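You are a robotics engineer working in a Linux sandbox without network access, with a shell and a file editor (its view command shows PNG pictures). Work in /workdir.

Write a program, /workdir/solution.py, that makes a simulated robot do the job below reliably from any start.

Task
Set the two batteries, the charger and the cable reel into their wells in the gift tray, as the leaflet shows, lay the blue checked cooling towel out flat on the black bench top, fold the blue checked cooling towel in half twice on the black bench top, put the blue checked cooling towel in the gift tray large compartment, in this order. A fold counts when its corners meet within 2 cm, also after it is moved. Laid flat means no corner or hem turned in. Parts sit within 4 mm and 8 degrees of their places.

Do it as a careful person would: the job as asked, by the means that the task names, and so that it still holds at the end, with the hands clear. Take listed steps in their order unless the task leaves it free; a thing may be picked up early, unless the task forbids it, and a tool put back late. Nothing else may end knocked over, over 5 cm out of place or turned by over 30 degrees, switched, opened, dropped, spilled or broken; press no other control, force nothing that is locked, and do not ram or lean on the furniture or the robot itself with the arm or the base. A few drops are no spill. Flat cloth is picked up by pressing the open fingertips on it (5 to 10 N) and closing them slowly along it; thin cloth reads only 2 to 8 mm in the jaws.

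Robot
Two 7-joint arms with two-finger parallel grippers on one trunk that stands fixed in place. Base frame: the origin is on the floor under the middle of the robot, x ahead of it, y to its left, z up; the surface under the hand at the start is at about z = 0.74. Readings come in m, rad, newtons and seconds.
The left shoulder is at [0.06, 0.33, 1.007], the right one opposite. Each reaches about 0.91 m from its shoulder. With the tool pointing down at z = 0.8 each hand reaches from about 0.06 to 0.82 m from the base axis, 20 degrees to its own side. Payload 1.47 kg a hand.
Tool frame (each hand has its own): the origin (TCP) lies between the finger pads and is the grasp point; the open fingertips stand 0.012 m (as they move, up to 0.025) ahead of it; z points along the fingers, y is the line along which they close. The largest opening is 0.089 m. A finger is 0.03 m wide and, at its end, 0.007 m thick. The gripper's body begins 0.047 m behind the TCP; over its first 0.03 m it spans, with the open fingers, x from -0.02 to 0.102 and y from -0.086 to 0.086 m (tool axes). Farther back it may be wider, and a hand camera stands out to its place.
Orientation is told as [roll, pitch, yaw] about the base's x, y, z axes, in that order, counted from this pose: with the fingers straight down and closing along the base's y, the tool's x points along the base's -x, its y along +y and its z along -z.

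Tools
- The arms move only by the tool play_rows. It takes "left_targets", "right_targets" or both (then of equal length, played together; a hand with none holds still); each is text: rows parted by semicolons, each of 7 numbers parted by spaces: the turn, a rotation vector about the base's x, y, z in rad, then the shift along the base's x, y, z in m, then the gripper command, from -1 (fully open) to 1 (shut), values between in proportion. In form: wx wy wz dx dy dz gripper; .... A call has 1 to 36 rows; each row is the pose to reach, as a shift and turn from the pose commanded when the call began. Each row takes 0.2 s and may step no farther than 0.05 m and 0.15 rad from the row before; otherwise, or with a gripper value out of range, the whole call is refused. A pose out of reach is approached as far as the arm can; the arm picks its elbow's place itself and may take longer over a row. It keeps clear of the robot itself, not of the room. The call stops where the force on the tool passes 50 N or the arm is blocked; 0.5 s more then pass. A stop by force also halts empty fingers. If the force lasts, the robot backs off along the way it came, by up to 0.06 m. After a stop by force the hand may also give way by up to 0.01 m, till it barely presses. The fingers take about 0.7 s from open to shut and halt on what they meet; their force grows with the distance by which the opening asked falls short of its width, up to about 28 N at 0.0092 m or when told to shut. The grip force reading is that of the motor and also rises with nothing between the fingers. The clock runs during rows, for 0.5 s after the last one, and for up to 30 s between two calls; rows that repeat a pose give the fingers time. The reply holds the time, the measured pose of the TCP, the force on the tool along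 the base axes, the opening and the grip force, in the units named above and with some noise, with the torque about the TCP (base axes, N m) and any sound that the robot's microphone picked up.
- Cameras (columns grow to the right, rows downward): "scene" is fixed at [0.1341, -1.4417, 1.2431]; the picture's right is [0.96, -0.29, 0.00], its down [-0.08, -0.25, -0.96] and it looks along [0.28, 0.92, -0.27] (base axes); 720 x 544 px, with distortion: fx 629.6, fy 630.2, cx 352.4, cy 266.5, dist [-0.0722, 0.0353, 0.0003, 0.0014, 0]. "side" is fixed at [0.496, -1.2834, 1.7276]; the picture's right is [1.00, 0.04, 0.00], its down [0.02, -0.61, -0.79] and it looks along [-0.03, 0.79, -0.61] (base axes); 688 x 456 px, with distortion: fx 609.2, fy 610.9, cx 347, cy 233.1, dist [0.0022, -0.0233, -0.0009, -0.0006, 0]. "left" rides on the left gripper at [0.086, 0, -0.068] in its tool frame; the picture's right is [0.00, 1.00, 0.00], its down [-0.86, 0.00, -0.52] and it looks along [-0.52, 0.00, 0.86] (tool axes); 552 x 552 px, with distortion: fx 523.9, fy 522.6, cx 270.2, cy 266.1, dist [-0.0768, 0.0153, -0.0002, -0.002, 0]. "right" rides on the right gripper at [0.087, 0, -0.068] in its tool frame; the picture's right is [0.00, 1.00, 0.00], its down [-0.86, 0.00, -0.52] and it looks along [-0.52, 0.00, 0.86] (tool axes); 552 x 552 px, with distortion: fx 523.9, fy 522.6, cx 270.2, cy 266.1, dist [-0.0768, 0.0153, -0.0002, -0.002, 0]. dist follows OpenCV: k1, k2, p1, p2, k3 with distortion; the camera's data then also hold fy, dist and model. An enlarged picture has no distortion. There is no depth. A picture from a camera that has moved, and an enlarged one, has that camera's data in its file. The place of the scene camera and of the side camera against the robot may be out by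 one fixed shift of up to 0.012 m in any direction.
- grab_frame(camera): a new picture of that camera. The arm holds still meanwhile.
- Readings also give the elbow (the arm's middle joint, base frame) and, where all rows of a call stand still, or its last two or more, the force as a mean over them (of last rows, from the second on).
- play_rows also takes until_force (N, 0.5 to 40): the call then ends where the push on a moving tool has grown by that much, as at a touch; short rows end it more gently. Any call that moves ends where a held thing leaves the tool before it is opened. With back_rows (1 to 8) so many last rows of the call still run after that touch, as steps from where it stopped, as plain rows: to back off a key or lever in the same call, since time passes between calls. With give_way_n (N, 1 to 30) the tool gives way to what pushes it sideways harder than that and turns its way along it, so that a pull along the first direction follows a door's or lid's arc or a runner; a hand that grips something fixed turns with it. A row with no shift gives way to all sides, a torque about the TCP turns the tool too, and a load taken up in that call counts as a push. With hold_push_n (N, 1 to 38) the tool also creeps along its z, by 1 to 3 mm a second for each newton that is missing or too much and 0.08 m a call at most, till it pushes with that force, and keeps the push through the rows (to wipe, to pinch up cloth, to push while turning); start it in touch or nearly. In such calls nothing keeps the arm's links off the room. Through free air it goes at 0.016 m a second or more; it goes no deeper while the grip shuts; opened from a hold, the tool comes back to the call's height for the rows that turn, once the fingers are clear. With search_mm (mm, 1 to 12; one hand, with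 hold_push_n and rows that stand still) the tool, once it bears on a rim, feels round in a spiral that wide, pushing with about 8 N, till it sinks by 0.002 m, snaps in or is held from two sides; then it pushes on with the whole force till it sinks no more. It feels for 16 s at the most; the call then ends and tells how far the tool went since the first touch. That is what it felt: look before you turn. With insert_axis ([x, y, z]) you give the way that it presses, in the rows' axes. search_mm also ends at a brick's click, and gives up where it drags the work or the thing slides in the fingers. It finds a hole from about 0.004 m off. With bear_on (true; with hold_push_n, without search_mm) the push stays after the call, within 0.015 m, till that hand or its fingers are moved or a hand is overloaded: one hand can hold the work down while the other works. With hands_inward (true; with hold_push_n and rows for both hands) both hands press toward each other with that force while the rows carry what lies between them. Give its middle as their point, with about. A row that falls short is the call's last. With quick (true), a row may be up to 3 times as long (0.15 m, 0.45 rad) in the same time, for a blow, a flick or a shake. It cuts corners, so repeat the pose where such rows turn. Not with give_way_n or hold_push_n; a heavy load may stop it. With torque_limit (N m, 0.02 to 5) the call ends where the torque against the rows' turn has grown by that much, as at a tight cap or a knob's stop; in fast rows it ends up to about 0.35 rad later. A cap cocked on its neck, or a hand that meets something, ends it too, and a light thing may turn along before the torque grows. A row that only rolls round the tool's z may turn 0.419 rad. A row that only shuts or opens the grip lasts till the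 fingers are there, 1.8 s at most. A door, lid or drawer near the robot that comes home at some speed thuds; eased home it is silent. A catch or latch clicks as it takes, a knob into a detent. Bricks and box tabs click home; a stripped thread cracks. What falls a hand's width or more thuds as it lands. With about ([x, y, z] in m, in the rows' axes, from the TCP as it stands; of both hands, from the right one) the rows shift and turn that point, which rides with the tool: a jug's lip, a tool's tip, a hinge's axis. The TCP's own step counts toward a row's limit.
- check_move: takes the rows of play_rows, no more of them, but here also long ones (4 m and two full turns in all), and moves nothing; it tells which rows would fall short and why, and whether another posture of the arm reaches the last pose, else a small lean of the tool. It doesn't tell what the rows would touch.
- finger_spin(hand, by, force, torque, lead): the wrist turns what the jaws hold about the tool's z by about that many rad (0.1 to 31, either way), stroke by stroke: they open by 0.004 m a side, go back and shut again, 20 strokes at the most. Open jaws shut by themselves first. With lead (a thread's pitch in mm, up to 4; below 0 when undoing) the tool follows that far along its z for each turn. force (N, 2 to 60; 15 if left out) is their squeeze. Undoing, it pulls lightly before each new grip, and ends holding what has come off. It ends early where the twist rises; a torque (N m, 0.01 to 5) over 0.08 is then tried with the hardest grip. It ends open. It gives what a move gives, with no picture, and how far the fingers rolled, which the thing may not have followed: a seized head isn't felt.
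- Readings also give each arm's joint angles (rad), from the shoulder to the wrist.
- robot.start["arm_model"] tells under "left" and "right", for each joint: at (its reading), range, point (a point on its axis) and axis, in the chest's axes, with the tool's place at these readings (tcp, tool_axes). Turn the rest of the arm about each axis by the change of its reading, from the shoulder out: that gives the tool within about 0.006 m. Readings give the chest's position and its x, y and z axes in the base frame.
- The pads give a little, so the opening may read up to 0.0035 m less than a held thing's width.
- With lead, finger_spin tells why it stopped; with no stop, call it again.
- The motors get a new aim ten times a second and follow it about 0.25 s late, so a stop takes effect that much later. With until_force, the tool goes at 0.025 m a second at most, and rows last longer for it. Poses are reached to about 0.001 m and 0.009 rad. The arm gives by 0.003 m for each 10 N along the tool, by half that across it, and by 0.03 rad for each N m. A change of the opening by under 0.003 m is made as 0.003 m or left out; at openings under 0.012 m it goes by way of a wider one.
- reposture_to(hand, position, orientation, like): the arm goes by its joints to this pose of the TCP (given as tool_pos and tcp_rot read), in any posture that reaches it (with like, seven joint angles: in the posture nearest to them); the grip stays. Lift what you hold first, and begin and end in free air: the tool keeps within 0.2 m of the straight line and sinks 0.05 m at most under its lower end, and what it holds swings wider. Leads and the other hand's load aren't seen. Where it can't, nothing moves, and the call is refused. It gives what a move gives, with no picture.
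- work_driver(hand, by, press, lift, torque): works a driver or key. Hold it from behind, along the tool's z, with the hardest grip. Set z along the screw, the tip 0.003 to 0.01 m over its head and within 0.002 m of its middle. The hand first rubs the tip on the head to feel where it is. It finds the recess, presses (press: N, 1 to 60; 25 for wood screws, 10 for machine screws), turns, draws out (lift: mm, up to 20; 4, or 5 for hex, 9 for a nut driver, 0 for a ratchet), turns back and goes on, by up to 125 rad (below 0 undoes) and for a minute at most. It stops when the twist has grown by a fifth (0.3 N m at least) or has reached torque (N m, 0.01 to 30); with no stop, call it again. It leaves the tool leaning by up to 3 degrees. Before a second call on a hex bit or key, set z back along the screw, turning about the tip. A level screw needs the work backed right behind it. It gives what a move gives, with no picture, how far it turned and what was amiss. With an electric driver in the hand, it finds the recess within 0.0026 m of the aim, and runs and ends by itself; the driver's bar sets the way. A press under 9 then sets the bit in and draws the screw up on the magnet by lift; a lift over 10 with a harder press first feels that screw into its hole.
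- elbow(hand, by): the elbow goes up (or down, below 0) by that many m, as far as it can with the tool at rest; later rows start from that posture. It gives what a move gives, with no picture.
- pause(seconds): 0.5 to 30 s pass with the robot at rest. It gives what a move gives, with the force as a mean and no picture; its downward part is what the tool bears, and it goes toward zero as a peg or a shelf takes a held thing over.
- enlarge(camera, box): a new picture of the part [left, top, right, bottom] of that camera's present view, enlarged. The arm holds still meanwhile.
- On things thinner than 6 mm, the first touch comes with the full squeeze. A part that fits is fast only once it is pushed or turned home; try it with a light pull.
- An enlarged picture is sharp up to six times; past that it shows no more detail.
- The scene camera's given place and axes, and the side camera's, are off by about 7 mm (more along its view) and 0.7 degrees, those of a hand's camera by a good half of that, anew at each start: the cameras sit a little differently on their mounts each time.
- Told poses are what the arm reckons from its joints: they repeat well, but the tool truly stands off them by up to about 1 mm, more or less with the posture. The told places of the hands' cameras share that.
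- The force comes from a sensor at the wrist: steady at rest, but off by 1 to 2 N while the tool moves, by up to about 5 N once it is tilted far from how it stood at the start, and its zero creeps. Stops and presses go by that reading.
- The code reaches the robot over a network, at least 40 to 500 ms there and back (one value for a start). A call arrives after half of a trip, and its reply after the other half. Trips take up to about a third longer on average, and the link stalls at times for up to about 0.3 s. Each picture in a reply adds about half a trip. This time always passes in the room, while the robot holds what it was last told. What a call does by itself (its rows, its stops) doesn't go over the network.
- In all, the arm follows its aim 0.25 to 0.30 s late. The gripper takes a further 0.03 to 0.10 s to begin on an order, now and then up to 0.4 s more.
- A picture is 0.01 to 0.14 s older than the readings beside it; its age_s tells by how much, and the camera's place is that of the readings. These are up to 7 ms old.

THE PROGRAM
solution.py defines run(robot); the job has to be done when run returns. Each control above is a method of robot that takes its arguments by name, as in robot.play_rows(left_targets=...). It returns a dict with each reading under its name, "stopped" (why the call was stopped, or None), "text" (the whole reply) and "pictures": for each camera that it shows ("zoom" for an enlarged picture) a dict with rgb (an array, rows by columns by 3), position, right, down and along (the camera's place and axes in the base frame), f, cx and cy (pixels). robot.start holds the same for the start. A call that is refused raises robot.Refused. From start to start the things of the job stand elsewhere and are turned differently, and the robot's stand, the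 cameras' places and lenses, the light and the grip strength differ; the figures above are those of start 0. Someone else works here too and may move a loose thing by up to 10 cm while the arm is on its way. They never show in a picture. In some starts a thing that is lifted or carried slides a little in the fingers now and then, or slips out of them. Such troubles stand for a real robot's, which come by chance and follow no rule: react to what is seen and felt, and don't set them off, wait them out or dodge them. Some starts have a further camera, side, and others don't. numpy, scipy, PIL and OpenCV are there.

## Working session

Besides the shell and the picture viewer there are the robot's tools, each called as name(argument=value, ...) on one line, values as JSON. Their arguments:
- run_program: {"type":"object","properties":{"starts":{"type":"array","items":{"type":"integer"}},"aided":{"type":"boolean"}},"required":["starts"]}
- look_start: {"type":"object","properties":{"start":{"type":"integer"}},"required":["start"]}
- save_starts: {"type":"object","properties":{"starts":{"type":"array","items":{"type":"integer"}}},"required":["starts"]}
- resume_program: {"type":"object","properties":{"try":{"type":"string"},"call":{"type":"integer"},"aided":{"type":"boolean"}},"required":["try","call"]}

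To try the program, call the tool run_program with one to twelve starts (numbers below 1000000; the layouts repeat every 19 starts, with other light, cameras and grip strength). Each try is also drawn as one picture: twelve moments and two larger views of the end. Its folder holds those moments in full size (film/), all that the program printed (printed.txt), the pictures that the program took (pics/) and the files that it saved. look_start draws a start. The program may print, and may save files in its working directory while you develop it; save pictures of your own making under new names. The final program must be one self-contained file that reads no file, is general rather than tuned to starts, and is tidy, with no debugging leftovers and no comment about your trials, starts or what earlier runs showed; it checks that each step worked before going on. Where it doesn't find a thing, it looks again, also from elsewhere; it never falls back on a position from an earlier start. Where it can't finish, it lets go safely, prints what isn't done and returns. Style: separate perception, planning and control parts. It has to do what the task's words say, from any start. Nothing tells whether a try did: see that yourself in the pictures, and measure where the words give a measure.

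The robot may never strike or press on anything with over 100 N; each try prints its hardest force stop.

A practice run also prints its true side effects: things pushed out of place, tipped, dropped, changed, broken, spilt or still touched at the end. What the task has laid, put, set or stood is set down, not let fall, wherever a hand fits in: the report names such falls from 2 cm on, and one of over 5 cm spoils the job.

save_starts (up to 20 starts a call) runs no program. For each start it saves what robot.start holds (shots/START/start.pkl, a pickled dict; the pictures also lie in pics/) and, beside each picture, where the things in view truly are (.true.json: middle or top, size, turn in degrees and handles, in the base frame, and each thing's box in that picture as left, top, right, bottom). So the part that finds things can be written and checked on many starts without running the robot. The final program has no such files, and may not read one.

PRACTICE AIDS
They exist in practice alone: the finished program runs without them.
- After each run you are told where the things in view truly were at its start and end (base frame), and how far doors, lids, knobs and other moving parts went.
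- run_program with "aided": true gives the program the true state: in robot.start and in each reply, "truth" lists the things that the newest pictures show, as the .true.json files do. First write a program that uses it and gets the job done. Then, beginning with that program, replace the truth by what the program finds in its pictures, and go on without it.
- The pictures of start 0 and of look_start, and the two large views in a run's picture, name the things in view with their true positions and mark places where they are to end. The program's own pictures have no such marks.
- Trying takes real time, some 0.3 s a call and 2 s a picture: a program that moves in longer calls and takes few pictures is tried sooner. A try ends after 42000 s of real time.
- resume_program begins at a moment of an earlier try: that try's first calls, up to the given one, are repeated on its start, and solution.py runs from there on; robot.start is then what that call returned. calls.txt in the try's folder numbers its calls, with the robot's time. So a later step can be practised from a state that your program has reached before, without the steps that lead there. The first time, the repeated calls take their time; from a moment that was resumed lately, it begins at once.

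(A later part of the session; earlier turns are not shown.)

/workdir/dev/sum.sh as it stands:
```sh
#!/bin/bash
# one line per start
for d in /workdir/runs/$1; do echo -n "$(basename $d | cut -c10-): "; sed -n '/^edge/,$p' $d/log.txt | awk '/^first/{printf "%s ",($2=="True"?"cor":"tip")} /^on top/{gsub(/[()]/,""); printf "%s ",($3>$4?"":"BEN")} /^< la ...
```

```bash
cd /workdir/dev; sed -n 283,302p e_cloth.py; cat c_cloth.py
```

```text
        return span - 0.008, yaws

    def lay_out(self):
        """Lays the towel down from the corners in both hands. False, with both held, if they are no neighbours."""
        area, cloth = self.area, self.cloth
        span, yaws = self.draw_taut((area.near + 0.07, area.middle), {"left": math.pi / 4, "right": -math.pi / 4})
        if span > 0.39:
            return False
        line = laying_line(np.array([area.near - 0.045, area.middle]), np.array([area.far - 0.02, area.middle]), 0.275)
        cloth.carry(as_paths([side_by_side(xy, height, span, yaws) for xy, height in line]))
        cloth.release(*HANDS)
        cloth.last_seen = area.centre
        return True

    def turn_over(self, corners):
        """Takes the near corners and lays the towel out anew, face down, with these at the far side."""
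        self.cloth.take(CORNER_GRIP, corners, {hand: leading_yaw(hand, corner) for hand, corner in corners.items()})
        if not self.lay_out():
            raise Slipped



# ---------------------------------------------------------------- planning: the towel

HANGING = math.hypot(TOWEL_LONG, TOWEL_SHORT)
PACKED_BEARING = -math.atan2(*QUARTER)  # of the folded towel's diagonal toward its closed corner, in the tray


@dataclass
class WorkArea:
    """The free part of the bench, left of the tray, where the towel is laid out with its long edges across."""
    edge: float
    tray: Tray

    @property
    def right(self):
        return self.tray.centre[1] + TRAY_HALF[1]

    @property
    def near(self):
        return max(self.edge + 0.03, 0.275)

    @property
    def far(self):
        return self.near + TOWEL_SHORT

    @property
    def middle(self):
        """As far from the tray and the leaflet as the right arm's reach to the towel's corners and middle allows."""
        x, y = SHOULDER["right"]
        in_reach = min(y + aside + math.sqrt(max(0.68 ** 2 - (ahead - x) ** 2, 0.0))
                       for ahead, aside in ((self.far, TOWEL_LONG / 2), (self.near + TOWEL_SHORT / 2, 0.0)))
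        return max(np.clip(in_reach, self.right + 0.24, self.right + 0.35), 0.03)

    @property
    def centre(self):
        return np.array([self.far - TOWEL_SHORT / 2, self.middle])

    def shows_bench(self, view, points):
        """Which points on the bench are hidden by neither the tray nor the leaflet."""
        free = points[..., 0] > self.edge + 0.002
        for height in (0.0, 0.03, 0.1, 0.2):
            above = points + (view.centre - points) * height / (view.centre[2] - BENCH_Z)
            free &= ~self.tray.covers(above, 0.004) if height < 0.05 else True
            free &= ~self.tray.in_leaflet_zone(above)
        return free


def tip_pose(hand, xy, height, yaw, lean=(0.0, 0.0), opening=0.0):
    """The pose that has the fingertips at this height over a spot on the bench."""
    tips, lead = at_height(xy, BENCH_Z + height), fingertip_lead(opening)
    pose = within_reach(hand, Pose(tips + lead * UP, yaw, lean, opening))
    return pose.but(p=tips - lead * pose.axes[:, 2])


def tips_of(pose):
    """Where the fingertips are, with their height counted from the bench."""
    return pose.p + fingertip_lead(pose.opening) * pose.axes[:, 2] - BENCH_Z * UP


def jaw_yaw(hand, spot, turn=0.0):
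    """The yaw that sets the jaws across the cloth's edge and leaves the wrist most play for a turn."""
    return wrap(angle_of(spot.inward) + math.pi / 2, middle_yaw(hand, spot.p) - turn / 2, math.pi)


def leading_yaw(hand, spot):
    """The yaw that has the inner finger on the side from which the wrist can make every turn of a lay."""
    middle = middle_yaw(hand, spot.p)
    return np.clip(wrap(angle_of(spot.inward) - math.pi / 2, middle), middle - 2.8, middle + 2.8)


@dataclass
class Grip:
    """A way to pinch cloth: the inner finger holds it down while the outer one sweeps its edge up into a loop.

    `depth` is how far inside the edge the inner finger stands, `thick` how thick the cloth lies there,
    and `slide` how far that finger first pushes the top layers on."""
    opening: float
    depth: float
    push: float
    thick: float
    slide: float = 0.0

    def pose(self, hand, spot, yaw, opening, height):
        lean = -self.thick / (max(opening, 0.018) + 0.007)
        return tip_pose(hand, spot.p + spot.inward * (self.depth - opening / 2), height, yaw, lean * spot.inward, opening)

    def start(self, hand, spot, yaw):
        return self.pose(hand, spot, yaw, self.opening, 0.005 + self.thick)

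    def levelled(self, lever):
        """The grip tipped toward the finger that bears less, given how far inward of their middle the load acts."""
        return replace(self, thick=self.thick + (0.0006 + 0.1 * self.thick) * np.clip((lever - 0.007) / 0.02, -1, 1))

    def closing(self, hand, spot, yaw, height):
        return [self.pose(hand, replace(spot, p=spot.p + self.slide * min(1.0, 2 * share) * spot.inward), yaw, opening,
                          height + 0.0005 * (opening - self.opening) / self.opening)
                for share, opening in np.linspace([0.0, self.opening], [1.0, 0.01 + self.thick], 7)[1:]]


CORNER_GRIP = Grip(0.05, 0.032, 7, 0.0008)
TIP_GRIP = Grip(0.04, 0.022, 5, 0.0008)  # takes a tip that stands up by its faces
TWO_LAYER_GRIP = Grip(0.06, 0.044, 9, 0.002)
FOUR_LAYER_GRIP = Grip(0.056, 0.034, 9, 0.004, slide=0.012)  # without the slide, the lower layers hang slack and lag
PLEAT_GRIP = Grip(0.045, 0.0225, 7, 0.0)  # both fingers on the cloth: it takes the top layer only
SMOOTHING_GRIP = Grip(0.014, 0.066, 3, -0.003)  # the inner finger bears, the outer one passes just over the cloth


def far_corner_grips(hand, corner):
    """The grips to try for the first fold.

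    A left tip that stands up is taken by its faces: a crease would make it tuck under in the second fold."""
    grips = [CORNER_GRIP, replace(CORNER_GRIP, depth=0.037)]
    return [TIP_GRIP, *grips] if hand == "left" and corner.blunt > 0.003 else grips


def smoothing_path(hand, corner, shift, height):
    """The poses that slide the top layer by a shift, hold it there and pass the outer finger over its corner."""
    grip, yaw = replace(SMOOTHING_GRIP, depth=max(SMOOTHING_GRIP.depth, 2 * corner.blunt + 0.028)), jaw_yaw(hand, corner)
    stations = [(share, grip.opening) for share in np.linspace(0, 1, 6)]
    stations += [(1.0, opening) for opening in np.linspace(grip.opening, 0.086, 11)[1:]]
    return [grip.pose(hand, replace(corner, p=corner.p + share * shift), yaw, opening, height) for share, opening in stations]


def brushing_plan(corner):
    """For the towel folded twice, with this open corner: where the left hand holds it, and the right hand's strokes."""
    def at(depth, across):
        return corner.p + [depth, across] @ corner.edges

    across = corner.edges[1]
    hold = tip_pose("left", at(0.074, 0.16), 0.012, wrap(angle_of(-across), 1.5 * math.pi), 0.45 * across, 0.08)
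    strokes = [(at(0.074, 0.085), at(0.074, -0.015)), (at(0.122, 0.09), at(0.122, -0.015)), (at(0.05, 0.085), at(0.0, -0.012))]
    return hold, strokes


def lower_corner(top, outer, noted, play):
    """Where the top layer's corner belongs: on the lower one, which may have slid by `play` since it was noted."""
    showing, lower = outer.edges @ (outer.p - top.p), outer.edges @ (noted.p - top.p)
    depths = np.where(showing < -0.003, np.maximum(showing, lower - play), np.maximum(lower, 0.0))
    return replace(noted, p=top.p + depths @ outer.edges)


def bearing_point(load, pose):
    """Where, counted from between the fingertips, a load on them (force, torque about the TCP) acts."""
    moment = load[3:] - np.cross(fingertip_lead(pose.opening) * pose.axes[:, 2], load[:3])
    return left_of(moment[:2]) / max(load[2], 2.0)


def can_pinch(hand, spot, tray, grip=CORNER_GRIP):
    """Whether the hand reaches the spot upright, and its fingers find level ground there."""
    pose = grip.start(hand, spot, jaw_yaw(hand, spot))
    fingers = pose.p[:2] + np.array([[x, y] for x in np.linspace(-0.018, 0.018, 19) for y in np.linspace(-0.045, 0.045, 46)]
                                    ) @ np.array([left_of(spot.inward), spot.inward])
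    return np.linalg.norm(pose.lean) < grip.thick / grip.opening + 0.025 and tray.ground_under(fingers).max() <= TRAY_FLOOR


def pleat_spot(cloth, tray):
    """A hand and a place well inside the towel's outline where it can pinch."""
    outline = np.float32(cv2.convexHull(np.float32(cloth)))
    for p in sorted(cloth[::23], key=lambda p: -cv2.pointPolygonTest(outline, tuple(p), True)):
        for hand in sorted(HANDS, key=lambda hand: np.linalg.norm(p - SHOULDER[hand])):
            spot = Corner(p, heading(tray.yaw))
            if can_pinch(hand, spot, tray, PLEAT_GRIP):
                return hand, spot
    return None, None


def side_by_side(xy, height, span, yaws):
    return {hand: tip_pose(hand, (xy[0], xy[1] + SIDE[hand] * span / 2), height, yaws[hand]) for hand in HANDS}


def as_paths(stations):
    return {hand: [poses[hand] for poses in stations] for hand in stations[0]}


def laying_line(start, end, length):
    """Places and heights along which a hanging cloth is laid down, dragging its lower end a little."""
    way = unit(end - start)
    return [(start, length + 0.03), (end - way * length, length - 0.01), (end - way * 0.03, 0.04), (end, 0.006)]


def fold_arc(hand, start, goal, turn, lean, rise, end_height):
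    """The poses that take a held edge over to its goal, too low to lift the crease."""
    stations = ((0.06, 0.3 * rise, 0.0), (0.25, 0.8 * rise, 0.3), (0.5, rise, 0.6), (0.75, 0.8 * rise, 0.9),
                (0.92, 0.35 * rise, 1.0), (1.0, end_height, 1.0))
    origin = tips_of(start)[:2]
    return [tip_pose(hand, origin + (goal - origin) * share, height, start.yaw + turn * min(1.0, share / 0.9), lean * tip)
            for share, height, tip in stations]


def trailer_track(hand, first, bearing, last, final):
    """The places and bearings of a grip that tows a trailer between two states, steering as gently as its reach allows."""
    shares, drawbar = np.linspace(0, 1, 80), 0.14

    def track(values):
        steering, step = np.interp(shares, [0.0, 0.06, 0.25, 0.42, 0.6, 0.8, 1.0], [0.0, *values[1:]]), values[0] / len(shares)
        bearings = bearing + np.cumsum(step * np.sin(steering) / drawbar)
        return first + step * np.cumsum(heading(bearings + steering).T, axis=0), bearings, steering

    def costs(values):
        places, bearings, steering = track(values)
        too_far = np.maximum(np.linalg.norm(places - SHOULDER[hand], axis=1) - 0.71, 0.0)
        return np.concatenate([2000 * (places[-1] - last), [200 * (bearings[-1] - final), 10 * values[0]], 100 * too_far,
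                               steering ** 3 * np.where(steering > 0, 4.0, 1.0)])

    turn = np.clip(-1.5 * (bearing + 1.6), -1.0, 0.3)
    guess = [np.linalg.norm(last - first) + 0.1 * abs(bearing - final), turn, turn, turn, 0.0, 0.5, 0.5]
    values = least_squares(costs, guess, bounds=([0.0] + [-1.5] * 6, [1.5] * 7)).x
    return *track(values)[:2], values[0]


def towing_path(hand, start, bearing, tray):
    """The poses that tow the folded towel by its closed corner into the large compartment.

    Its edges stay taut only while it is steered gently and kept low; else its layers shift or its sides curl under."""
    last, final = tray.points([0.078, -0.013, 0.0])[:2], tray.yaw + PACKED_BEARING - 0.04
    places, bearings, length = trailer_track(hand, tips_of(start)[:2], bearing, last, final)
    poses, count = [], len(places)
    for k in np.linspace(0, count - 1, 2 + round(length / 0.018)).round().astype(int)[1:]:
        run, left = length * (k + 1) / count, length * (count - 1 - k) / count
        off_tray = np.max(np.abs(tray.local(places[k])) - TRAY_HALF)
        height = min(np.interp(off_tray, [0.04, 0.11], [0.065, 0.02]), 0.03 + 0.35 * left, 0.025 + 0.7 * run)
        lean = min(4.0 * height, run / 0.3) * heading(bearings[k])
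        poses.append(tip_pose(hand, places[k], height, start.yaw + bearings[k] - bearing, lean))
    return poses


def centring_path(hand, cloth, tray):
    """The poses in which both fingers, pressing on the folded towel, slide it to the middle of the large compartment."""
    middle, lie, _, _ = bounding_box(cloth)
    goal, turn = tray.points([0.0, COMPARTMENT_Y, 0.0])[:2], wrap(tray.yaw - lie, 0.0, math.pi)
    yaw = jaw_yaw(hand, Corner(middle, heading(lie)))
    return [tip_pose(hand, middle + share * (goal - middle), 0.014, yaw + share * turn, opening=0.07) for share in np.linspace(0, 1, 9)]


def near_corners(sheet, area):
    """The two corners at the ends of the near long edge, by hand, if they are to be seen."""
    corners = [corner for corner in sheet.corners if corner.score > 0.6]
    if sheet.shape and sheet.area > 0.8 * TOWEL_LONG * TOWEL_SHORT:
        corners += [corner for corner in sheet.shape.corners if corner.blunt < 0.03]
    for left, right in itertools.permutations(corners, 2):
        across = angle_of(left.p - right.p)
        if (abs(left.gap_to(right) - TOWEL_LONG + 0.02) < 0.04 and math.sin(across) > 0.3
                and left.inward @ heading(across - 2.36) > 0.9 and right.inward @ heading(across - 0.79) > 0.9
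                and can_pinch("left", left, area.tray) and can_pinch("right", right, area.tray)):
            return {"left": left, "right": right}
    return None


def lies_on_top(sheet, corner):
    """Whether, of a towel folded along a diagonal, the half with its near right corner is the upper one."""
    along = heading(angle_of(corner.inward) + math.pi / 4)
    other = heading(angle_of(along) - 0.29)
    overlap = corner.p + 0.15 * along - 0.08 * left_of(along)
    strengths = [np.abs(sheet.check_waves(overlap - 0.045 * (way - left_of(way)), way, -left_of(way), 0.09)).sum()
                 for way in (along, other)]
    note("on top", strengths)
    return strengths[0] > strengths[1]
```

```bash
cd /workdir/dev; cat b_cloth.py; cat dbg2.py x5.py
```

```text
# ---------------------------------------------------------------- perception: the towel

TOWEL_LONG, TOWEL_SHORT = 0.395, 0.295
FLAT, HALF, QUARTER = (TOWEL_SHORT, TOWEL_LONG), (0.148, TOWEL_LONG), (0.149, 0.2)  # depth and width on the bench
CHECK = 0.03
CLOTH_Z = BENCH_Z + 0.001


def find_bench_edge(view):
    """How far ahead the bench begins, as told by the brown strip along its edge. None if that is not seen."""
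    ahead = np.arange(0.12, 0.6, 0.002)
    x, y = np.meshgrid(ahead, view.on_level(view.middle, BENCH_Z)[0, 1] + np.linspace(-0.1, 0.1, 51), indexing="ij")
    points = np.dstack([x, y, np.full(x.shape, BENCH_Z)])
    red, _, blue = np.moveaxis(view.sample(points), -1, 0)
    brown = ndimage.uniform_filter1d(np.median((red - blue) / (red + blue + 10), axis=1), 3)
    ridge = (brown - np.maximum(np.roll(brown, 6), np.roll(brown, -6))) * (view.shows(points, 15).mean(axis=1) > 0.7)
    return ahead[ridge.argmax()] if ridge.max() > 0.05 else None


@dataclass(eq=False)
class Corner:
    """A corner of the towel's outline. `blunt` is how much of its tip is missing (m)."""
    p: np.ndarray
    inward: np.ndarray
    blunt: float = 0.0
    score: float = 0.0

    @property
    def edges(self):
        """The directions in which its two edges leave it, counter-clockwise."""
        return np.array([heading(angle_of(self.inward) + turn) for turn in (-math.pi / 4, math.pi / 4)])

    def gap_to(self, other):
        return np.linalg.norm(self.p - other.p)


@dataclass
class Shape:
    """The four-sided figure that an outline follows, counter-clockwise from its near right corner.

    `ragged` is how far the outline strays from its sides, away from the corners."""
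    corners: list
    ragged: float

    @property
    def points(self):
        return np.array([corner.p for corner in self.corners])

    @property
    def middle(self):
        return self.points.mean(axis=0)

    @property
    def sides(self):
        return np.linalg.norm(np.roll(self.points, -1, axis=0) - self.points, axis=1)

    def middle_of(self, side):
        """The middle of a side, facing inward."""
        index = ("right", "far", "left", "near").index(side)
        a, b = self.points[index], self.points[(index + 1) % 4]
        return Corner((a + b) / 2, left_of(unit(b - a)))

    def is_like(self, size, slack=0.012):
        """Whether it is a neat rectangle of this depth and width."""
        return np.abs(self.sides - size * 2).max() < slack and self.ragged < 0.8 * slack


def fit_line(points):
    """A point on the best line through some points, its direction from first to last, and the scatter."""
    middle = points.mean(axis=0)
    _, spread, axes = np.linalg.svd(points - middle, full_matrices=False)
    return middle, axes[0] * np.sign(axes[0] @ (points[-1] - points[0])), spread[1] / math.sqrt(len(points))


def crossing(a, along_a, b, along_b):
    return a + along_a * ((b - a) @ left_of(along_b)) / (along_a @ left_of(along_b))


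class Sheet:
    """The towel as one picture shows it, mapped onto a level plane. `allowed` tells where it may lie."""
    SPACING = 0.002

    def __init__(self, view, allowed, z=CLOTH_Z):
        self.view, self.z = view, z
        middle = view.on_level(view.middle, z)[0]
        self.cell = max(np.linalg.norm(at_height(middle, z) - view.centre) / 480, 0.0005)
        self.origin = middle - 340 * self.cell
        grid = self.origin + self.cell * np.stack(np.meshgrid(np.arange(680), np.arange(680)), axis=-1)
        grid = np.dstack([grid, np.full(grid.shape[:2], z)])
        self.rgb = cv2.GaussianBlur(view.sample(grid), (0, 0), 0.8)
        self.known = view.shows(grid) & allowed(grid)
        self.blueness = (self.rgb[..., 2] - self.rgb[..., 0]) / (self.rgb[..., 2] + self.rgb[..., 0] + 20)
        self.mask = self._segment()
        self.area = self.mask.sum() * self.cell ** 2
        self.outline, self.sure = self._trace()

    def _segment(self):
        blue = self.known & (self.blueness > 0.17) & (self.rgb[..., 2] > 50)
        if blue.sum() < 100:
            return np.zeros_like(blue)
        light = self.rgb[..., 2]
        size = round(0.07 / self.cell) | 1
        near = cv2.dilate(blue.astype(np.uint8), np.ones((size, size))) > 0
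        ground = self._ground_light(self.known & ~near)
        level = ground + 0.4 * (np.median(light[blue]) - ground)
        mask = self.known & near & ((light > level) | (self.blueness > 0.12) & (light > (level + ground) / 2))
        labels, count = ndimage.label(cv2.morphologyEx(mask.astype(np.uint8), cv2.MORPH_OPEN, np.ones((3, 3))))
        if not count:
            return np.zeros_like(blue)
        return ndimage.binary_fill_holes(labels == 1 + np.argmax(ndimage.sum(blue, labels, range(1, count + 1))))

    def _ground_light(self, bare):
        """How light the bench is at each place, glare included, as told by the bare stretches around it."""
        light = self.rgb[..., 2]
        usual = np.median(light[bare]) if bare.any() else 40.0
        total, weight = (ndimage.uniform_filter(image, round(0.11 / self.cell)) for image in (light * bare, 1.0 * bare))
        return np.clip((total + 0.01 * usual) / (weight + 0.01), usual, usual + 60)

    def _trace(self):
        """The outline, counter-clockwise at even spacing, and where it is not just the end of the view."""
        contours, _ = cv2.findContours(self.mask.astype(np.uint8), cv2.RETR_EXTERNAL, cv2.CHAIN_APPROX_NONE)
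        if self.area < 4e-4:
            return np.zeros((0, 2)), np.zeros(0, bool)
        cells = max(contours, key=len).reshape(-1, 2)[::-1]
        points = self.origin + self.cell * ndimage.gaussian_filter1d(cells.astype(float), 1.0, axis=0, mode="wrap")
        run = np.concatenate([[0], np.cumsum(np.linalg.norm(np.diff(points, axis=0), axis=1))])
        at = np.arange(0, run[-1], self.SPACING)
        outline = np.column_stack([np.interp(at, run, points[:, k]) for k in (0, 1)])
        return outline, self.value(cv2.erode(self.known.astype(np.uint8), np.ones((7, 7))), outline) > 0

    def lies_as(self, other):
        return np.linalg.norm(self.outline.mean(axis=0) - other.outline.mean(axis=0)) < 0.003

    def covers(self, p):
        return self.value(ndimage.uniform_filter(self.mask.astype(float), round(0.012 / self.cell)), p) > 0.5

    def value(self, image, points):
        cells = np.clip(np.round((np.asarray(points) - self.origin) / self.cell).astype(int), 0, len(image) - 1)
        return image[cells[..., 1], cells[..., 0]]

    def check_waves(self, p, first, second, size=CHECK):
        """The check's waves along two directions in a square patch: size near 1 where it lies flat and square."""
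        steps = np.arange(0.002, 0.002 + size, 0.001) + 0.0005
        patch = self.value(self.blueness, p + steps[:, None, None] * first + steps[:, None] * second)
        patch = (patch - patch.mean()) / (patch.std() + 1e-3)
        wave = np.exp(-2j * math.pi * steps / CHECK)
        return 2.3 * np.array([(patch.mean(axis=1) * wave).mean(), (patch.mean(axis=0) * wave).mean()]) * math.sqrt(2)

    def corner_at(self, index, skip, span):
        """The corner formed by the outline's stretches before and after a point, if they are square."""
        lines = []
        for way in (1, -1):
            at = (index + way * np.arange(round(skip / self.SPACING), round(span / self.SPACING) + 1)) % len(self.outline)
            if not self.sure[at].all():
                return None
            lines.append(fit_line(self.outline[at]))
        (a, first, rough_a), (b, second, rough_b) = lines
        skew = wrap(angle_of(second) - angle_of(first) - math.pi / 2)
        if abs(skew) > 0.4 or max(rough_a, rough_b) > 0.0015:
            return None
        p, inward = crossing(a, first, b, second), unit(first + second)
        score = np.abs(self.check_waves(p, first, second)).min() - 1.2 * abs(skew) - 250 * max(rough_a, rough_b)
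        return Corner(p, inward, self.bluntness(p, inward), score)

    def bluntness(self, p, inward):
        offsets = self.outline - p
        return max(0.0, np.min(offsets[np.linalg.norm(offsets, axis=1) < 0.06] @ inward, initial=0.06))

    def corners(self):
        """The outline's square corners at which the check runs with both edges, best first."""
        count, found = len(self.outline), []
        if count < 60:
            return []
        before, after = self.outline - np.roll(self.outline, 15, axis=0), np.roll(self.outline, -15, axis=0) - self.outline
        turn = np.arctan2(before[:, 0] * after[:, 1] - before[:, 1] * after[:, 0], np.sum(before * after, axis=1))
        for index in np.flatnonzero(turn > 0.7)[::2]:
            for skip, span, handicap in ((0.005, 0.03, 0.1), (0.006, 0.05, 0.0), (0.02, 0.06, 0.1)):
                corner = self.corner_at(index, skip, span)
                if corner and corner.blunt < 0.03:
                    found.append(replace(corner, score=corner.score - handicap))
        found.sort(key=lambda corner: -corner.score)
        best = []
        for corner in found:
            if corner.score > -0.2 and all(np.linalg.norm(corner.p - other.p) > 0.025 for other in best):
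                best.append(corner)
        return best

    def corner_near(self, guess):
        """The outline's corner that matches a guess, or else the guess."""
        return next((corner for corner in self.corners if corner.score > 0.4 and corner.gap_to(guess) < 0.015
                     and corner.inward @ guess.inward > 0.9), guess)

    def corner_phases(self):
        """For each corner of the flat towel, the phases with which the check's waves leave it along its edges."""
        points, sides = self.shape.points, []
        for a, b in zip(points, np.roll(points, -1, axis=0)):
            along = unit(b - a)
            sides.append(np.mean([self.check_waves(a + along * at, along, left_of(along), 2 * CHECK)[1]
                                  for at in np.arange(CHECK, np.linalg.norm(b - a) - 3 * CHECK, CHECK)]))
        return [np.angle([sides[k - 1], sides[k]]) for k in range(4)]

    def corner_by_check(self, guess, phases):
        """Where, within half a check of a guess, the top layer's check has its corner. A bent tip does not affect this."""
        corner, skip = guess, 0.014
        for _ in range(2):
            middle = corner.p + (skip + CHECK) * corner.edges.sum(axis=0)
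            turned = [Corner(middle, heading(angle_of(guess.inward) + turn)) for turn in np.arange(-0.25, 0.26, 0.01)]
            waves = [self.check_waves(middle - CHECK * c.edges.sum(axis=0), *c.edges, 2 * CHECK) for c in turned]
            best, wave = max(zip(turned, waves), key=lambda pair: np.abs(pair[1]).sum())
            depth = wrap(CHECK + (np.angle(wave) - phases) * CHECK / (2 * math.pi), best.edges @ (middle - guess.p), CHECK)
            corner = Corner(middle - depth @ best.edges, best.inward, score=np.abs(wave).min())
        return corner

    def edge_near(self, p, across, along):
        """How far `across` from a point the cloth begins, on a short stretch `along` from there. This also holds in the tray."""
        steps = np.arange(-0.035, 0.025, 0.0005)
        points = p + steps[:, None, None] * across + np.arange(0.012, 0.047, 0.001)[:, None] * along
        blue = np.percentile(self.value(self.blueness, points), 65, axis=1)
        ground = max(blue[:6].mean(), 0.0)
        return steps[np.argmax(blue > ground + 0.3 * (np.percentile(blue[-60:], 15) - ground) + 0.02)]

    def outermost(self, corner):
        """The corner that the edges of all layers together make near a given one."""
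        depths = [self.edge_near(corner.p, *edges) for edges in (corner.edges, corner.edges[::-1])]
        return Corner(corner.p + depths @ corner.edges, corner.inward)

    def stack_at(self, guess, phases, edge, checks, behind=0.007):
        """At a corner where layers lie on each other: the top layer's corner and the outermost one.

        The top layer's check is followed along one `edge` from some `checks` away, where its crease keeps it in place.
        Along that edge, its corner is taken to lie about so far `behind` the outermost one."""
        outer = self.outermost(self.outermost(guess))
        along, across = outer.edges[edge], outer.edges[1 - edge]
        start = outer.p + (checks * CHECK + behind) * along
        top = replace(outer, p=start + (self.edge_near(start, across, along) + 0.003) * across)
        for _ in range(checks):
            top = self.corner_by_check(top, phases)
            top.p -= CHECK * top.edges[edge]
        return self.corner_by_check(top, phases), outer

    def tip_at(self, p):
        """The outline's point `p` as a corner that faces the cloth around it."""
        cloth = self.origin + self.cell * np.argwhere(self.mask)[::7, ::-1]
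        return Corner(p, unit((cloth[np.linalg.norm(cloth - p, axis=1) < 0.05] - p).sum(axis=0)))

    def tip_farthest_from(self, p):
        tip = self.tip_at(self.outline[np.argmax(np.linalg.norm(self.outline - p, axis=1))])
        return next((corner for corner in self.corners if corner.score > 0.6 and corner.gap_to(tip) < 0.02), tip)

    def shape(self):
        """The four-sided figure that fits the outline, or None where that is nothing like a rectangle."""
        if len(self.outline) < 60:
            return None
        box = cv2.minAreaRect(np.float32(self.outline * 1000))
        if self.area < 0.75e-6 * box[1][0] * box[1][1]:
            return None
        points = cv2.boxPoints(box).astype(float) / 1000
        points = points[np.argsort([angle_of(p - points.mean(axis=0)) for p in points])]
        for band in (0.04, 0.012, 0.006):
            lines, ragged = [], 0.0
            for a, b in zip(points, np.roll(points, -1, axis=0)):
                along, off = ((self.outline - a) @ np.column_stack([unit(b - a), left_of(unit(b - a))])).T
                beside = (along > 0.022) & (along < np.linalg.norm(b - a) - 0.022) & (off < 0.06)
                near = np.flatnonzero(beside & (np.abs(off) < band))
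                if len(near) < 12:
                    return None
                lines.append(fit_line(self.outline[near[np.argsort(along[near])]])[:2])
                ragged = max(ragged, np.abs(off[beside]).max())
            points = np.array([crossing(*lines[k - 1], *lines[k]) for k in range(4)])
        inwards = [unit(lines[k][1] - lines[k - 1][1]) for k in range(4)]
        return Shape([Corner(p, inward, self.bluntness(p, inward)) for p, inward in zip(points, inwards)], ragged)


def blue_cloth(view, tray):
    """Points on the towel's blue checks. Unlike a Sheet, this also holds on the light ground of the tray."""
    cells = np.stack(np.meshgrid(np.arange(-150, 151), np.arange(-150, 151)), axis=-1)
    points = view.on_level(view.middle, BENCH_Z)[0] + 0.002 * cells
    points = np.dstack([points, np.full(points.shape[:2], TRAY_FLOOR + 0.005)])
    red, _, blue = np.moveaxis(view.sample(points, cv2.GaussianBlur(view.rgb, (0, 0), 1.2)), -1, 0)
    among_wells = tray.covers(points, 0.01) & (tray.local(points)[..., 1] < DIVIDER_Y - 0.004)
    mask = (blue - red > 0.1 * (blue + red + 40)) & view.shows(points) & ~among_wells & ~tray.in_leaflet_zone(points)
    mask = cv2.morphologyEx(mask.astype(np.uint8), cv2.MORPH_OPEN, disc(3))
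    labels, count = ndimage.label(cv2.morphologyEx(mask, cv2.MORPH_CLOSE, disc(13)))
    return max((points[labels == label][:, :2] for label in range(1, count + 1)), key=len, default=np.zeros((0, 2)))


def is_folded_twice(cloth):
    if len(cloth) < 1000:
        return False
    _, _, length, width = bounding_box(cloth)
    return -0.025 < length - QUARTER[1] < 0.022 and -0.025 < width - QUARTER[0] < 0.022


def room_in_compartment(cloth, tray):
    """How far the towel stays clear of the large compartment's walls; below 0 where it reaches over them."""
    return np.min(COMPARTMENT_HALF - np.abs(tray.local(cloth) - [0.0, COMPARTMENT_Y]))


def leading_corner(cloth, near):
    """The corner of a folded towel that is nearest to a place, and the bearing of the diagonal toward it."""
    middle, lie, length, width = bounding_box(cloth)
    along, across = (way * np.sign(way @ (near - middle)) for way in (heading(lie), left_of(heading(lie))))
    diagonal = along * length + across * width
    return Corner(middle + diagonal / 2, -unit(along + across)), angle_of(diagonal)


# ---- debug layer (not in the final file)
import time, pickle
T0 = time.time()
np.set_printoptions(precision=3, suppress=True, linewidth=200)
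def _fmt(x):
    if isinstance(x, (float, np.floating)): return "%.3f" % x
    if isinstance(x, (tuple, list)): return "(" + " ".join(_fmt(v) for v in x) + ")"
    return str(x)
def note(*a):
    with open("log.txt", "a") as f: f.write(" ".join(_fmt(x) for x in a) + "\n")
class _D: n = 0; calls = 0; truth = None; arms = None; area = None
_take0 = Arms._take
def _take(s, r): _D.arms = s; _take0(s, r)
Arms._take = _take
_move0 = Arms.move
def _move(s, paths, **k):
    r = _move0(s, paths, **k)
    for h, p in paths.items():
        g = p if isinstance(p, Pose) else list(p)[-1]
        if not r and 'hold_push_n' not in k and (np.linalg.norm(g.p - s.pose[h].p) > 0.009 or g.turn_to(s.pose[h]) > 0.05):
            note('SHORT', h, g.p, g.yaw, g.lean, s.pose[h].p, s.pose[h].yaw, s.pose[h].lean, s.reading[h + '_joint angles'])
    if r and 'changed by as much' not in r: note('STOP', r, s.reading['clock'], *[s.pose[h].p for h in paths])
    return r
Arms.move = _move
def _look(s, hand):
    r = s.robot.grab_frame(camera=hand)
    pic = dict(r['pictures'][hand]); pic['truth'] = _D.truth = r.get('truth'); pic['mount'] = s.mount[hand]
    if _D.area: pic['area'] = (_D.area.edge, _D.area.tray.centre, _D.area.tray.yaw)
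    pic['pose'] = {h: vars(p) for h, p in _D.arms.pose.items()}
    pickle.dump(pic, open('snap_%03d_%s.pkl' % (_D.n, hand), 'wb')); _D.n += 1
    return View(pic, s.mount[hand])
Eyes.look = _look
def trace(cls, *names):
    for name in names:
        def wrapped(*a, _f=getattr(cls, name), _n=name, **k):
            r = _f(*a, **k)
            d = (r.p, r.yaw, r.misfit * 1000) if isinstance(r, Part) else r if isinstance(r, (bool, float, type(None), np.bool_)) else type(r).__name__
            note('<', _n, 'snap', _D.n, 't %.0f real %.0f' % (_D.arms.reading['clock'], time.time() - T0), d)
            return r
        setattr(cls, name, wrapped)
_fm = fit_mount
def fit_mount(s):
    m, e = _fm(s); note('mount', s[0][1].kind.name, (m * 1000).round(1), e.round(1)); return m, e
trace(Bench, 'get_to_know')
trace(PartSetter, 'try_to_set')
def check_held(e, tray, old, o):
    ts = [t for t in _D.truth or [] if e.kind.name in t['name']]
    t = min(ts, key=lambda t: np.linalg.norm(t['centre'] - e.p), default=None)
    note('held', e.kind.name[:3], _D.n - 1, t and ((t['centre'] - e.p) * 1000).round(1), t and t['tilt'], 'o', o, 'tray', ((tray.centre - old.centre) * 1000).round(1), tray.quality)
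STILL = 1.0
def towel_truth():
    t = [t for t in _D.truth or [] if 'towel' in t['name']]
    if not t: return t
    c = np.array(t[0]['own_corners']); d = np.linalg.norm(c[:, None] - c, axis=2).max()
    return (str(c.round(3).tolist()).replace(' ', ''), t[0].get('lies_open'), 'spread %.0f' % (d * 1000) if d < 0.1 else '')
def resumed_bench(robot):
    """Rebuilds the program's state at a resumed moment from /workdir/dev/state."""
    b = Bench(robot)
    for h, sg in (('left', 1), ('right', -1)):
        j = robot.start[h + '_joint angles']
        b.arms.pose[h].yaw = wrap(b.arms.pose[h].yaw, angle_of(wrist_offset(h, b.arms.pose[h])) + sg * (math.pi + j[6]))
        if b.arms.opening(h) < 0.012 and robot.start[h + '_grip_force'] > 10: b.arms.pose[h].opening = 0.
    return b
LAPS = 4; CAP = 5400
mm = lambda v: (np.asarray(v) * 1000).round().astype(int)
def tips():
    t = [t for t in _D.truth or [] if 'towel' in t['name']]
    if not t: return ''
    c = np.array(t[0]['own_corners']); D = np.linalg.norm(c[:, None] - c, axis=2); f = lambda v: '%d,%d,%d' % tuple(mm(v))
    if D.max() < .15: return ' '.join(f(v - [*c.mean(0)[:2], .741]) for v in c) + ' SPREAD %.0f' % (D.max() * 1000)
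    o = np.argsort(c[:, 1]); return ' '.join('%d%d:%s z%d' % (*sorted(p), f(c[max(p)] - c[min(p)]), 1000 * c[p, 2].max() - 741) for p in (o[:2], o[2:]))
trace(Spreader, 'lay_out', 'lay_triangle', 'trail')
_sv = ClothHandler.survey
def _survey(s, *a, **k):
    _D.area = s.area
    if time.time() - T0 > CAP: raise Unfinished('time cap')
    r = _sv(s, *a, **k); sh = r.shape
    note('survey', _D.n - 1, 'call', _D.calls, r.area / TOWEL_LONG / TOWEL_SHORT, sh and ((sh.sides * 1000).round(), round(sh.ragged * 1000), [round(c.blunt * 1000) for c in sh.corners]), *((towel_truth() or []) if r.area > .07 or not sh else [tips()])); return r
ClothHandler.survey = _survey
def zoom(a, h, box=(176, 270, 376, 470)):
    r = a.robot.enlarge(camera=h, box=list(box))
    pic = dict(r['pictures']['zoom']); pic['truth'] = _D.truth = r.get('truth')
    pickle.dump(pic, open('snap_%03d_z%s.pkl' % (_D.n, h[0]), 'wb')); _D.n += 1
def peek(cloth, tag, hand='left'):
    cloth.eyes.look(hand); note(tag, _D.n - 1, *(towel_truth() or []), *[(tips_of(cloth.arms.pose[h]), cloth.arms.force(h)) for h in HANDS if cloth.holds(h)])
class Counting:
    def __init__(s, robot): s._r = robot
    def __getattr__(s, n):
        v = getattr(s._r, n)
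        if n in ('start', 'Refused'): return v
        def f(**k):
            _D.calls += 1; return v(**k)
        return f
def scene(c, p, half=45, cam='scene'):
    pic = c.arms.robot.grab_frame(camera=cam)['pictures'][cam]; u, v = View(pic).pixels(p)
    r = c.arms.robot.enlarge(camera=cam, box=[int(u - half), int(v - half), int(u + half), int(v + half)])
    pic = dict(r['pictures']['zoom']); pic['truth'] = _D.truth = r.get('truth')
    pickle.dump(pic, open('snap_%03d_zs.pkl' % _D.n, 'wb')); _D.n += 1
_tr0 = Arms.travel
def _travel(s, goals, clear=0.0):
    j0 = {h: s.reading[h + '_joint angles'] for h in goals}
    r = _tr0(s, goals, clear)
    for h in goals:
        j = s.reading[h + '_joint angles']
        if JOINTS and (abs(j[2]) > 0.7 or abs(j[4]) > 0.7): note('J', h, s.pose[h].p, s.pose[h].yaw, np.round(j0[h][:6], 1), np.round(j[:6], 1))
    return r
Arms.travel = _travel
JOINTS = False
def true_part(kind, xy):
    ts = [t for t in _D.truth or [] if kind.name in t['name']]
    if kind is BATTERY and len(ts) > 1: return [(t['centre'], t['tilt']) for t in ts]
    return [(t['centre'], t['yaw'], t['tilt']) for t in ts]
trace(PartSetter, 'clear_tray', 'take_out')
def rel(tag, cloth=None, hand=None):
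    """corners relative to the lowest one, mm"""
    t = [t for t in _D.truth or [] if 'towel' in t['name']]
    if not t: return note(tag, _D.n - 1, 'no truth')
    c = np.array(t[0]['own_corners']); d = np.linalg.norm(c[:, None] - c, axis=2).max()
    note(tag, _D.n - 1, c.mean(0)[:2], ' '.join('%d,%d,%d' % tuple(v) for v in ((c - [*c.mean(0)[:2], .741]) * 1000).round()), 'SPREAD %.0f' % (d * 1000))
_run = run
_ci = ClothHandler.__init__
def _init(s, b):
    _ci(s, b); note('edge', s.area.edge, s.area.middle, 'call', _D.calls); _D.area = s.area
    pickle.dump((b.tray.centre, b.tray.yaw, b.eyes.mount, s.area.edge), open('state.pkl', 'wb'))
ClothHandler.__init__ = _init
trace(ClothHandler, 'shake_out'); trace(Folder, 'put_in_tray')
def run(robot):
    try: _run(Counting(robot))
    except Exception:
        import traceback; note('CRASH', traceback.format_exc()); print('CRASH')
    note('END', _D.arms.reading['clock'], time.time() - T0)
```

```bash
cd /workdir/dev; ./sum.sh '094_*'; python3 t26.py '094_*' | cut -c1-220 | head -120
```

```text
50: 30 cor tri LAY 50 cor tri LAY 99 100 F1 slip 55 52 50 50 F2 25 25 25 feel [4.061 4.961 3.861] TOW S25 t2842
51: 30 cor tri LAY 99 99 F1 50 50 F2 25 24 24 feel [5.161 5.361 3.761] TOW S13 t1864
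52: 
53: 21 cor tri 59 LAY 57 cor tri 57 cor tri LAY 98 98 F1 slip 58 57 57 57 57 57 SHAKE | 32 tip 42 tip 46 cor tri BEN 57 cor tri 48 LAY 91 LAY 100 100 F1 slip 67 68 | 68 slip 26 tip 40 tip 47 cor slip 25 cor tri LAY 99 t5495
54: 27 tip 58 cor tri BEN 57 cor tri LAY 98 99 F1 50 50 50 F2 26 26 25 25 feel [5.061 5.261 3.661] TOW S9 t2364
55: 26 cor 25 cor tri LAY 55 slip 19 tip 46 cor tri LAY 99 99 99 LAY 99 99 F1 50 51 F2 26 25 25 feel [4.261 4.561 3.461] TOW S17 t3444
56: 31 cor tri slip 24 cor tri 55 cor tri LAY 99 100 F1 51 50 50 F2 30 29 SHAKE | 30 cor tri 59 LAY 99 99 F1 50 50 F2 25 25 24 25 feel [4.261 4.661 3.061] TOW S14 t3964
57: 30 cor tri LAY 99 100 100 LAY 100 100 100 LAY 100 101 F1 51 51 F2 26 25 25 feel [4.161 4.661 3.361] TOW S21 t2796
58: 23 tip 35 tip 47 cor tri BEN 57 LAY 87 LAY 99 99 F1 50 50 F2 26 24 25 feel [4.761 4.961 3.362] TOW S9 t2486
59: 29 cor tri LAY 98 99 99 slip 30 cor tri BEN 56 cor tri BEN 59 cor tri BEN 59 cor tri BEN 59 cor tri BEN 57 cor tri BEN 58 cor tri BEN 59 cor tri BEN 58 cor tri BEN 56 cor tri 61 cor tri BEN 57 cor tri BEN t5369
60: 28 cor BEN tri LAY 100 100 F1 50 50 F2 26 25 25 feel [4.561 5.061 3.561] TOW S9 t1802
61: 30 cor tri LAY 99 99 F1 slip 55 53 51 52 52 52 SHAKE | 30 tip 46 cor tri LAY 100 100 F1 50 50 F2 26 25 25 25 feel [4.763 5.361 3.761] TOW S16 t3103
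== 094_start50
 flat z [ 5  0 11  4] idx 3 2
  52 half     3   1  5 |   30   7  2 |   33  -1  6 |    2  -1  3 |
  53 half     3   0  1 |    2   1 10 |   31   1  0 |    0   0  2 |
  54 half     3   0  2 |    5   2 10 |   -5  -7  2 |  -18  -7  2 |
  55 half     3   0  1 |    3  -1 10 |   -5  -7  2 |  -18  -7  2 |
  58 quart    3   0  0 |    4  -1  9 |   20   2 21 |    7  19 25 | S32
  59 quart    1  -2  0 |    4  -1  6 |   21  -6 11 |   -2   2 11 | S24
  60 quart    1  -1  0 |    4  -1  6 |   23 -11 10 |    2  -8 13 | S26
  64 tray     0   0 15 |   -2  -1 16 |  -14 -17 19 |    1   0 26 | S24
  66 tray     0   0  4 |   -2  -2 10 |  -10 -20 15 |   -2   0 18 | S25
== 094_start51
 flat z [ 0 10  9  1] idx 1 0
  52 half    -5  -2  0 |    0   2  5 |    0  -6  0 |    3   1  0 |
  53 half    -5  -2  0 |   -4   3  5 |    1  -1  1 |    3   1  0 |
  56 quart   -5  -2  0 |   -5   6  4 |    2   1 15 |   13  19  8 | S29
  57 quart   -6  -2  0 |   -5   6  3 |   -1  -1 10 |   -3   7  9 | S13
  58 quart   -6  -2  0 |   -5   5  3 |   -1  -1  9 |   -2   2  9 | S11
  62 tray     0   0  4 |    6  -2  7 |    0  -9 13 |    5  -7 12 | S13
  64 tray     0   0  4 |    6  -2  7 |   -1  -9 13 |    4  -7 12 | S13
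== 094_start52
== 094_start53
 flat z [ 5  1 12 11] idx 2 3
  66 half     5  -4  6 |   74   7 11 |   35   2  4 |    1   0 11 |
  67 half     3  -5  4 |   75   5 10 |   26   7  3 |    0   2 11 |
  68 half     3  -5  4 |   75   5 10 |   27   8  3 |    0   3 11 |
  69 half     3  -5  4 |   75   4 10 |   26   8  3 |    0   3 10 |
  70 half     3  -5  4 |   75   4 10 |   27   8  3 |    0   3 11 |
  71 half     4  -4  4 |   75   4 10 |   26   7  3 |    0   3 11 |
  73 other
 flat z [0 1 9 6] idx 2 3
  99 other
== 094_start54
 flat z [ 0  6 10 10] idx 3 2
  60 half    -2   0  0 |    7   7  9 |   -4  -1  6 |   -1   0  5 |
  61 half    -4   0  0 |    0   0  6 |   -1   4  2 |   -3   1  2 |
  62 half    -4   0  0 |   -7   3  6 |   -1   4  2 |   -3   1  2 |
  65 quart   -4  -1  0 |   -7   3  5 |   -9   7 10 |   -7  23  6 | S25
  66 quart   -5  -1  0 |   -7   3  3 |  -11   7 10 |  -17  19  4 | S24
  67 quart   -5  -1  0 |   -7   3  2 |  -10   4  8 |  -12   8  8 | S14
  68 quart   -5  -1  0 |   -7   3  2 |   -9   2  7 |   -8   3  8 | S9
  72 tray     0   0  4 |    3  -2  7 |    2   2 10 |    4   2 12 | S9
  74 tray     0   0  4 |    3  -1  7 |    2   3 10 |    4   3 12 | S9
== 094_start55
 flat z [ 0  5 18  0] idx 3 2
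  71 half    -3  -5  0 |  -10   0  2 |   -4   0  0 |    0  -4  0 |
  72 half    -3  -5  0 |   -3  -5  4 |   -8  -4  0 |    0  -4  0 |
  75 quart   -3  -1  0 |   -7   5  2 |   -1   3 19 |    0  14 15 | S21
  76 quart   -3  -1  0 |   -7   5  3 |   -4   0 11 |  -10  10 12 | S18
  77 quart   -3  -1  0 |   -5   2  3 |   -1  -5 12 |   -3  -4 15 | S15
  81 tray     0   0  4 |    3  -2  6 |   -2  -3 16 |    1  -2 21 | S17
  83 tray     0   0  4 |    2  -1  6 |   -2  -3 16 |    1  -2 21 | S17
== 094_start56
 flat z [10  2  5  1] idx 3 2
  53 half    -1  -2  8 |   12   4  2 |    3  -7  6 |    0  -1  0 |
  54 half    -3  -3  7 |    2  -2  5 |    2  -3  5 |    0  -1  0 |
  55 half    -6  -3  6 |   -6   1  6 |    2  -3  5 |    0  -1  0 |
  58 other
 flat z [ 2  0 15 10] idx 2 3
  73 half     1   2  0 |   11  12 10 |   -1   1  8 |   -1   7  6 |
  74 half     1   2  0 |    2   6 11 |    0   6  7 |   -2   7  4 |
  77 quart    1   2  0 |    2   9 11 |    7   4 12 |   44  55 22 | S72
  78 quart    1   2  0 |    0   8 10 |    5   1  9 |   -1   9 13 | S15
  79 quart    1   2  0 |    0   8 10 |    6   1  8 |   11   1 16 | S19
  80 quart    1   2  0 |   -2   7  8 |    6   1  6 |    0   4 10 | S10
  84 tray     0   0  4 |    3  -3 14 |   -3  -9 12 |    2  -5 17 | S14
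  85 tray     0   0  4 |    3  -3 14 |   -3  -9 12 |    2  -5 17 | S14
== 094_start57
 flat z [ 0 11 18  0] idx 1 0
  73 half     3  -5  0 |  -16  -3  0 |   -5  -4  0 |    5  -6  0 |
  74 half     8  -4  0 |   -7  -6  0 |  -10  -7  0 |    5  -6  0 |
  77 quart    7  -5  0 |  -12  -2  0 |   -3   2 12 |    8  14 21 | S33
  78 quart    7  -5  0 |  -11  -3  0 |   -4  -1 10 |   -3   2 10 | S18
  79 quart    7  -5  0 |  -11  -4  0 |   -6  -1  9 |   -9   0 11 | S20
  83 tray     0   0  4 |    7  13  4 |    8  11 14 |   10  14 15 | S20
  85 tray     0   0  4 |    5  14  4 |    6  12 14 |    8  16 15 | S21
== 094_start58
 flat z [ 0 20 14  2] idx 3 2
  54 half     2   0  0 |   -7   3 10 |  -11  -3  0 |   -2  -1  0 |
  55 half     2   0  0 |   -1   3  9 |   -2  -3  2 |   -2  -1  0 |
  58 quart    2   1  0 |   -2   4  8 |    7   4  6 |   11  41 22 | S47
  59 quart    2   1  0 |   -3   4  6 |    3   4  6 |   -2   8  7 | S11
  60 quart    2   1  0 |   -3   4  6 |    3   3  6 |   -3   4  7 | S9
  64 tray     0   0  4 |    4   1  9 |    0  -3 11 |    4   0 12 | S9
  66 tray     0   0  4 |    3   1 10 |    0  -3 11 |    4   1 12 | S9
== 094_start59
== 094_start60
 flat z [ 9 13  9  3] idx 1 0
  44 half     4  -4  6 |   -8   2  2 |    0  -3  1 |    4  -2  0 |
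  45 half     3  -6  2 |   -1  -5  2 |   -5  -5  0 |    4  -2  0 |
  48 quart    3  -5  4 |   -3  -2  4 |   -5   1  9 |    2   8 12 | S15
  49 quart    2  -6  3 |   -3  -2  3 |   -6   0  7 |   -3   7  6 | S14
  50 quart    2  -6  3 |   -3  -2  3 |   -6  -1  7 |   -6  -1  9 | S11
  54 tray     0   0  8 |    4   1  8 |    4   5 11 |    5   5 12 | S8
  56 tray     0   0  8 |    4   2  8 |    3   6 11 |    5   6 12 | S9
== 094_start61
 flat z [ 0 12  9  1] idx 1 0
  45 half     0   0  0 |   30   5  2 |   23  -6  2 |   -1   0  1 |
  46 half    -1   0  0 |   30   3  2 |   -1 -16  2 |   -1   0  1 |
  47 half   -22   2  0 |   -5  -3  2 |    3  -2  2 |   -1   0  0 |
  48 half    -8   0  0 |   21  -8  1 |   -5 -10  1 |   -1   0  0 |
  49 half    -8   0  0 |   21 -10  0 |   -5 -11  1 |   -1   0  0 |
  50 half    -8   0  0 |   20 -10  1 |    0  -9  2 |   -1   0  1 |
  52 other
 flat z [ 0 11  4  0] idx 0 1
  65 half     2   3  0 |   -2   8  0 |   -6  -1  4 |    0   3  0 |
  66 half     1   1  0 |   -2   4  0 |   -3  -3  5 |    0   2  0 |
  69 quart    1   5  0 |   -3  14  2 |    1   0  6 |    2  16 18 | S21
  70 quart    1   5  0 |   -4  14  2 |    1   0  4 |   -1   7 11 | S15
  71 quart    1   5  0 |   -4  14  2 |    1   0  4 |   -1   5 12 | S15
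  72 quart    1   5  0 |   -4  14  2 |    1   0  4 |   -1   4 13 | S15
  76 tray     0   0  4 |    6   0  5 |   -7  -3  8 |   -4  -3 16 | S15
  78 tray     0   0  4 |    6   2  5 |   -6  -3  8 |   -4  -3 16 | S16
```

```bash
cd /workdir/dev; python3 t29.py '09[234]_*' | cut -c1-200 | head -100; cat t29.py
```

```text
[(0, [0, 3]), (1.0, [2, 4]), (1.5, [9, 2]), (1.8, [74, 2]), (2.3, [119, 3]), (3.3, [54, 1])]
left [[10, 0], [11, 0], [7, 1], [6, 1], [5, 1], [5, 2], [8, 2], [4, 3], [4, 3], [4, 4], [0, 4], [3, 4], [2, 5], [4, 5], [1, 6], [1, 6], [2, 6], [-1, 6], [1, 6], [-1, 6], [0, 6], [2, 6], [1, 6], [1, 6]
right [[1, 0], [6, 1], [3, 2], [5, 2], [3, 2], [5, 3], [6, 3], [6, 3], [9, 3], [3, 3], [9, 4], [7, 4], [7, 4], [7, 4], [3, 4], [6, 5], [8, 5], [6, 5], [9, 5], [8, 5], [4, 6], [0, 6], [-2, 7], [4, 7], 
import glob,re,sys,numpy as np,collections
T=collections.defaultdict(lambda:[0,0]); off={'left':[],'right':[]}
for d in sorted(glob.glob('/workdir/runs/%s/log.txt'%sys.argv[1])):
    L=open(d).read().split('\n')
    for i,l in enumerate(L):
        if l.startswith('== fold_len'):
            for x in L[i+1:i+3]:
                v=re.findall(r'-?\d+\.\d*',x)
                if x.startswith('hover') and float(v[2])!=0: off[x.split()[1]].append((float(v[2])*-.707+float(v[3])*(-.707 if 'left' in x else .707),float(v[4])))
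        if l.startswith('pinched') and len(l.split())==2:
            prev=next((x for x in L[i::-1] if x.startswith(('hover','==','first'))),'')
            nx=next((x for x in L[i+1:] if x.startswith(('slipped','<','survey','pinched'))),'')
            v=float(l.split()[1]); b=0 if v<.5 else 1.0 if v<1.45 else 1.5 if v<1.75 else 1.8 if v<2.3 else 2.3 if v<3.3 else 3.3
            T[b][nx.startswith('slipped')]+=1
print(sorted(T.items()))
for h in off: print(h,np.round(sorted(off[h],key=lambda v:v[1])).astype(int).tolist())
```

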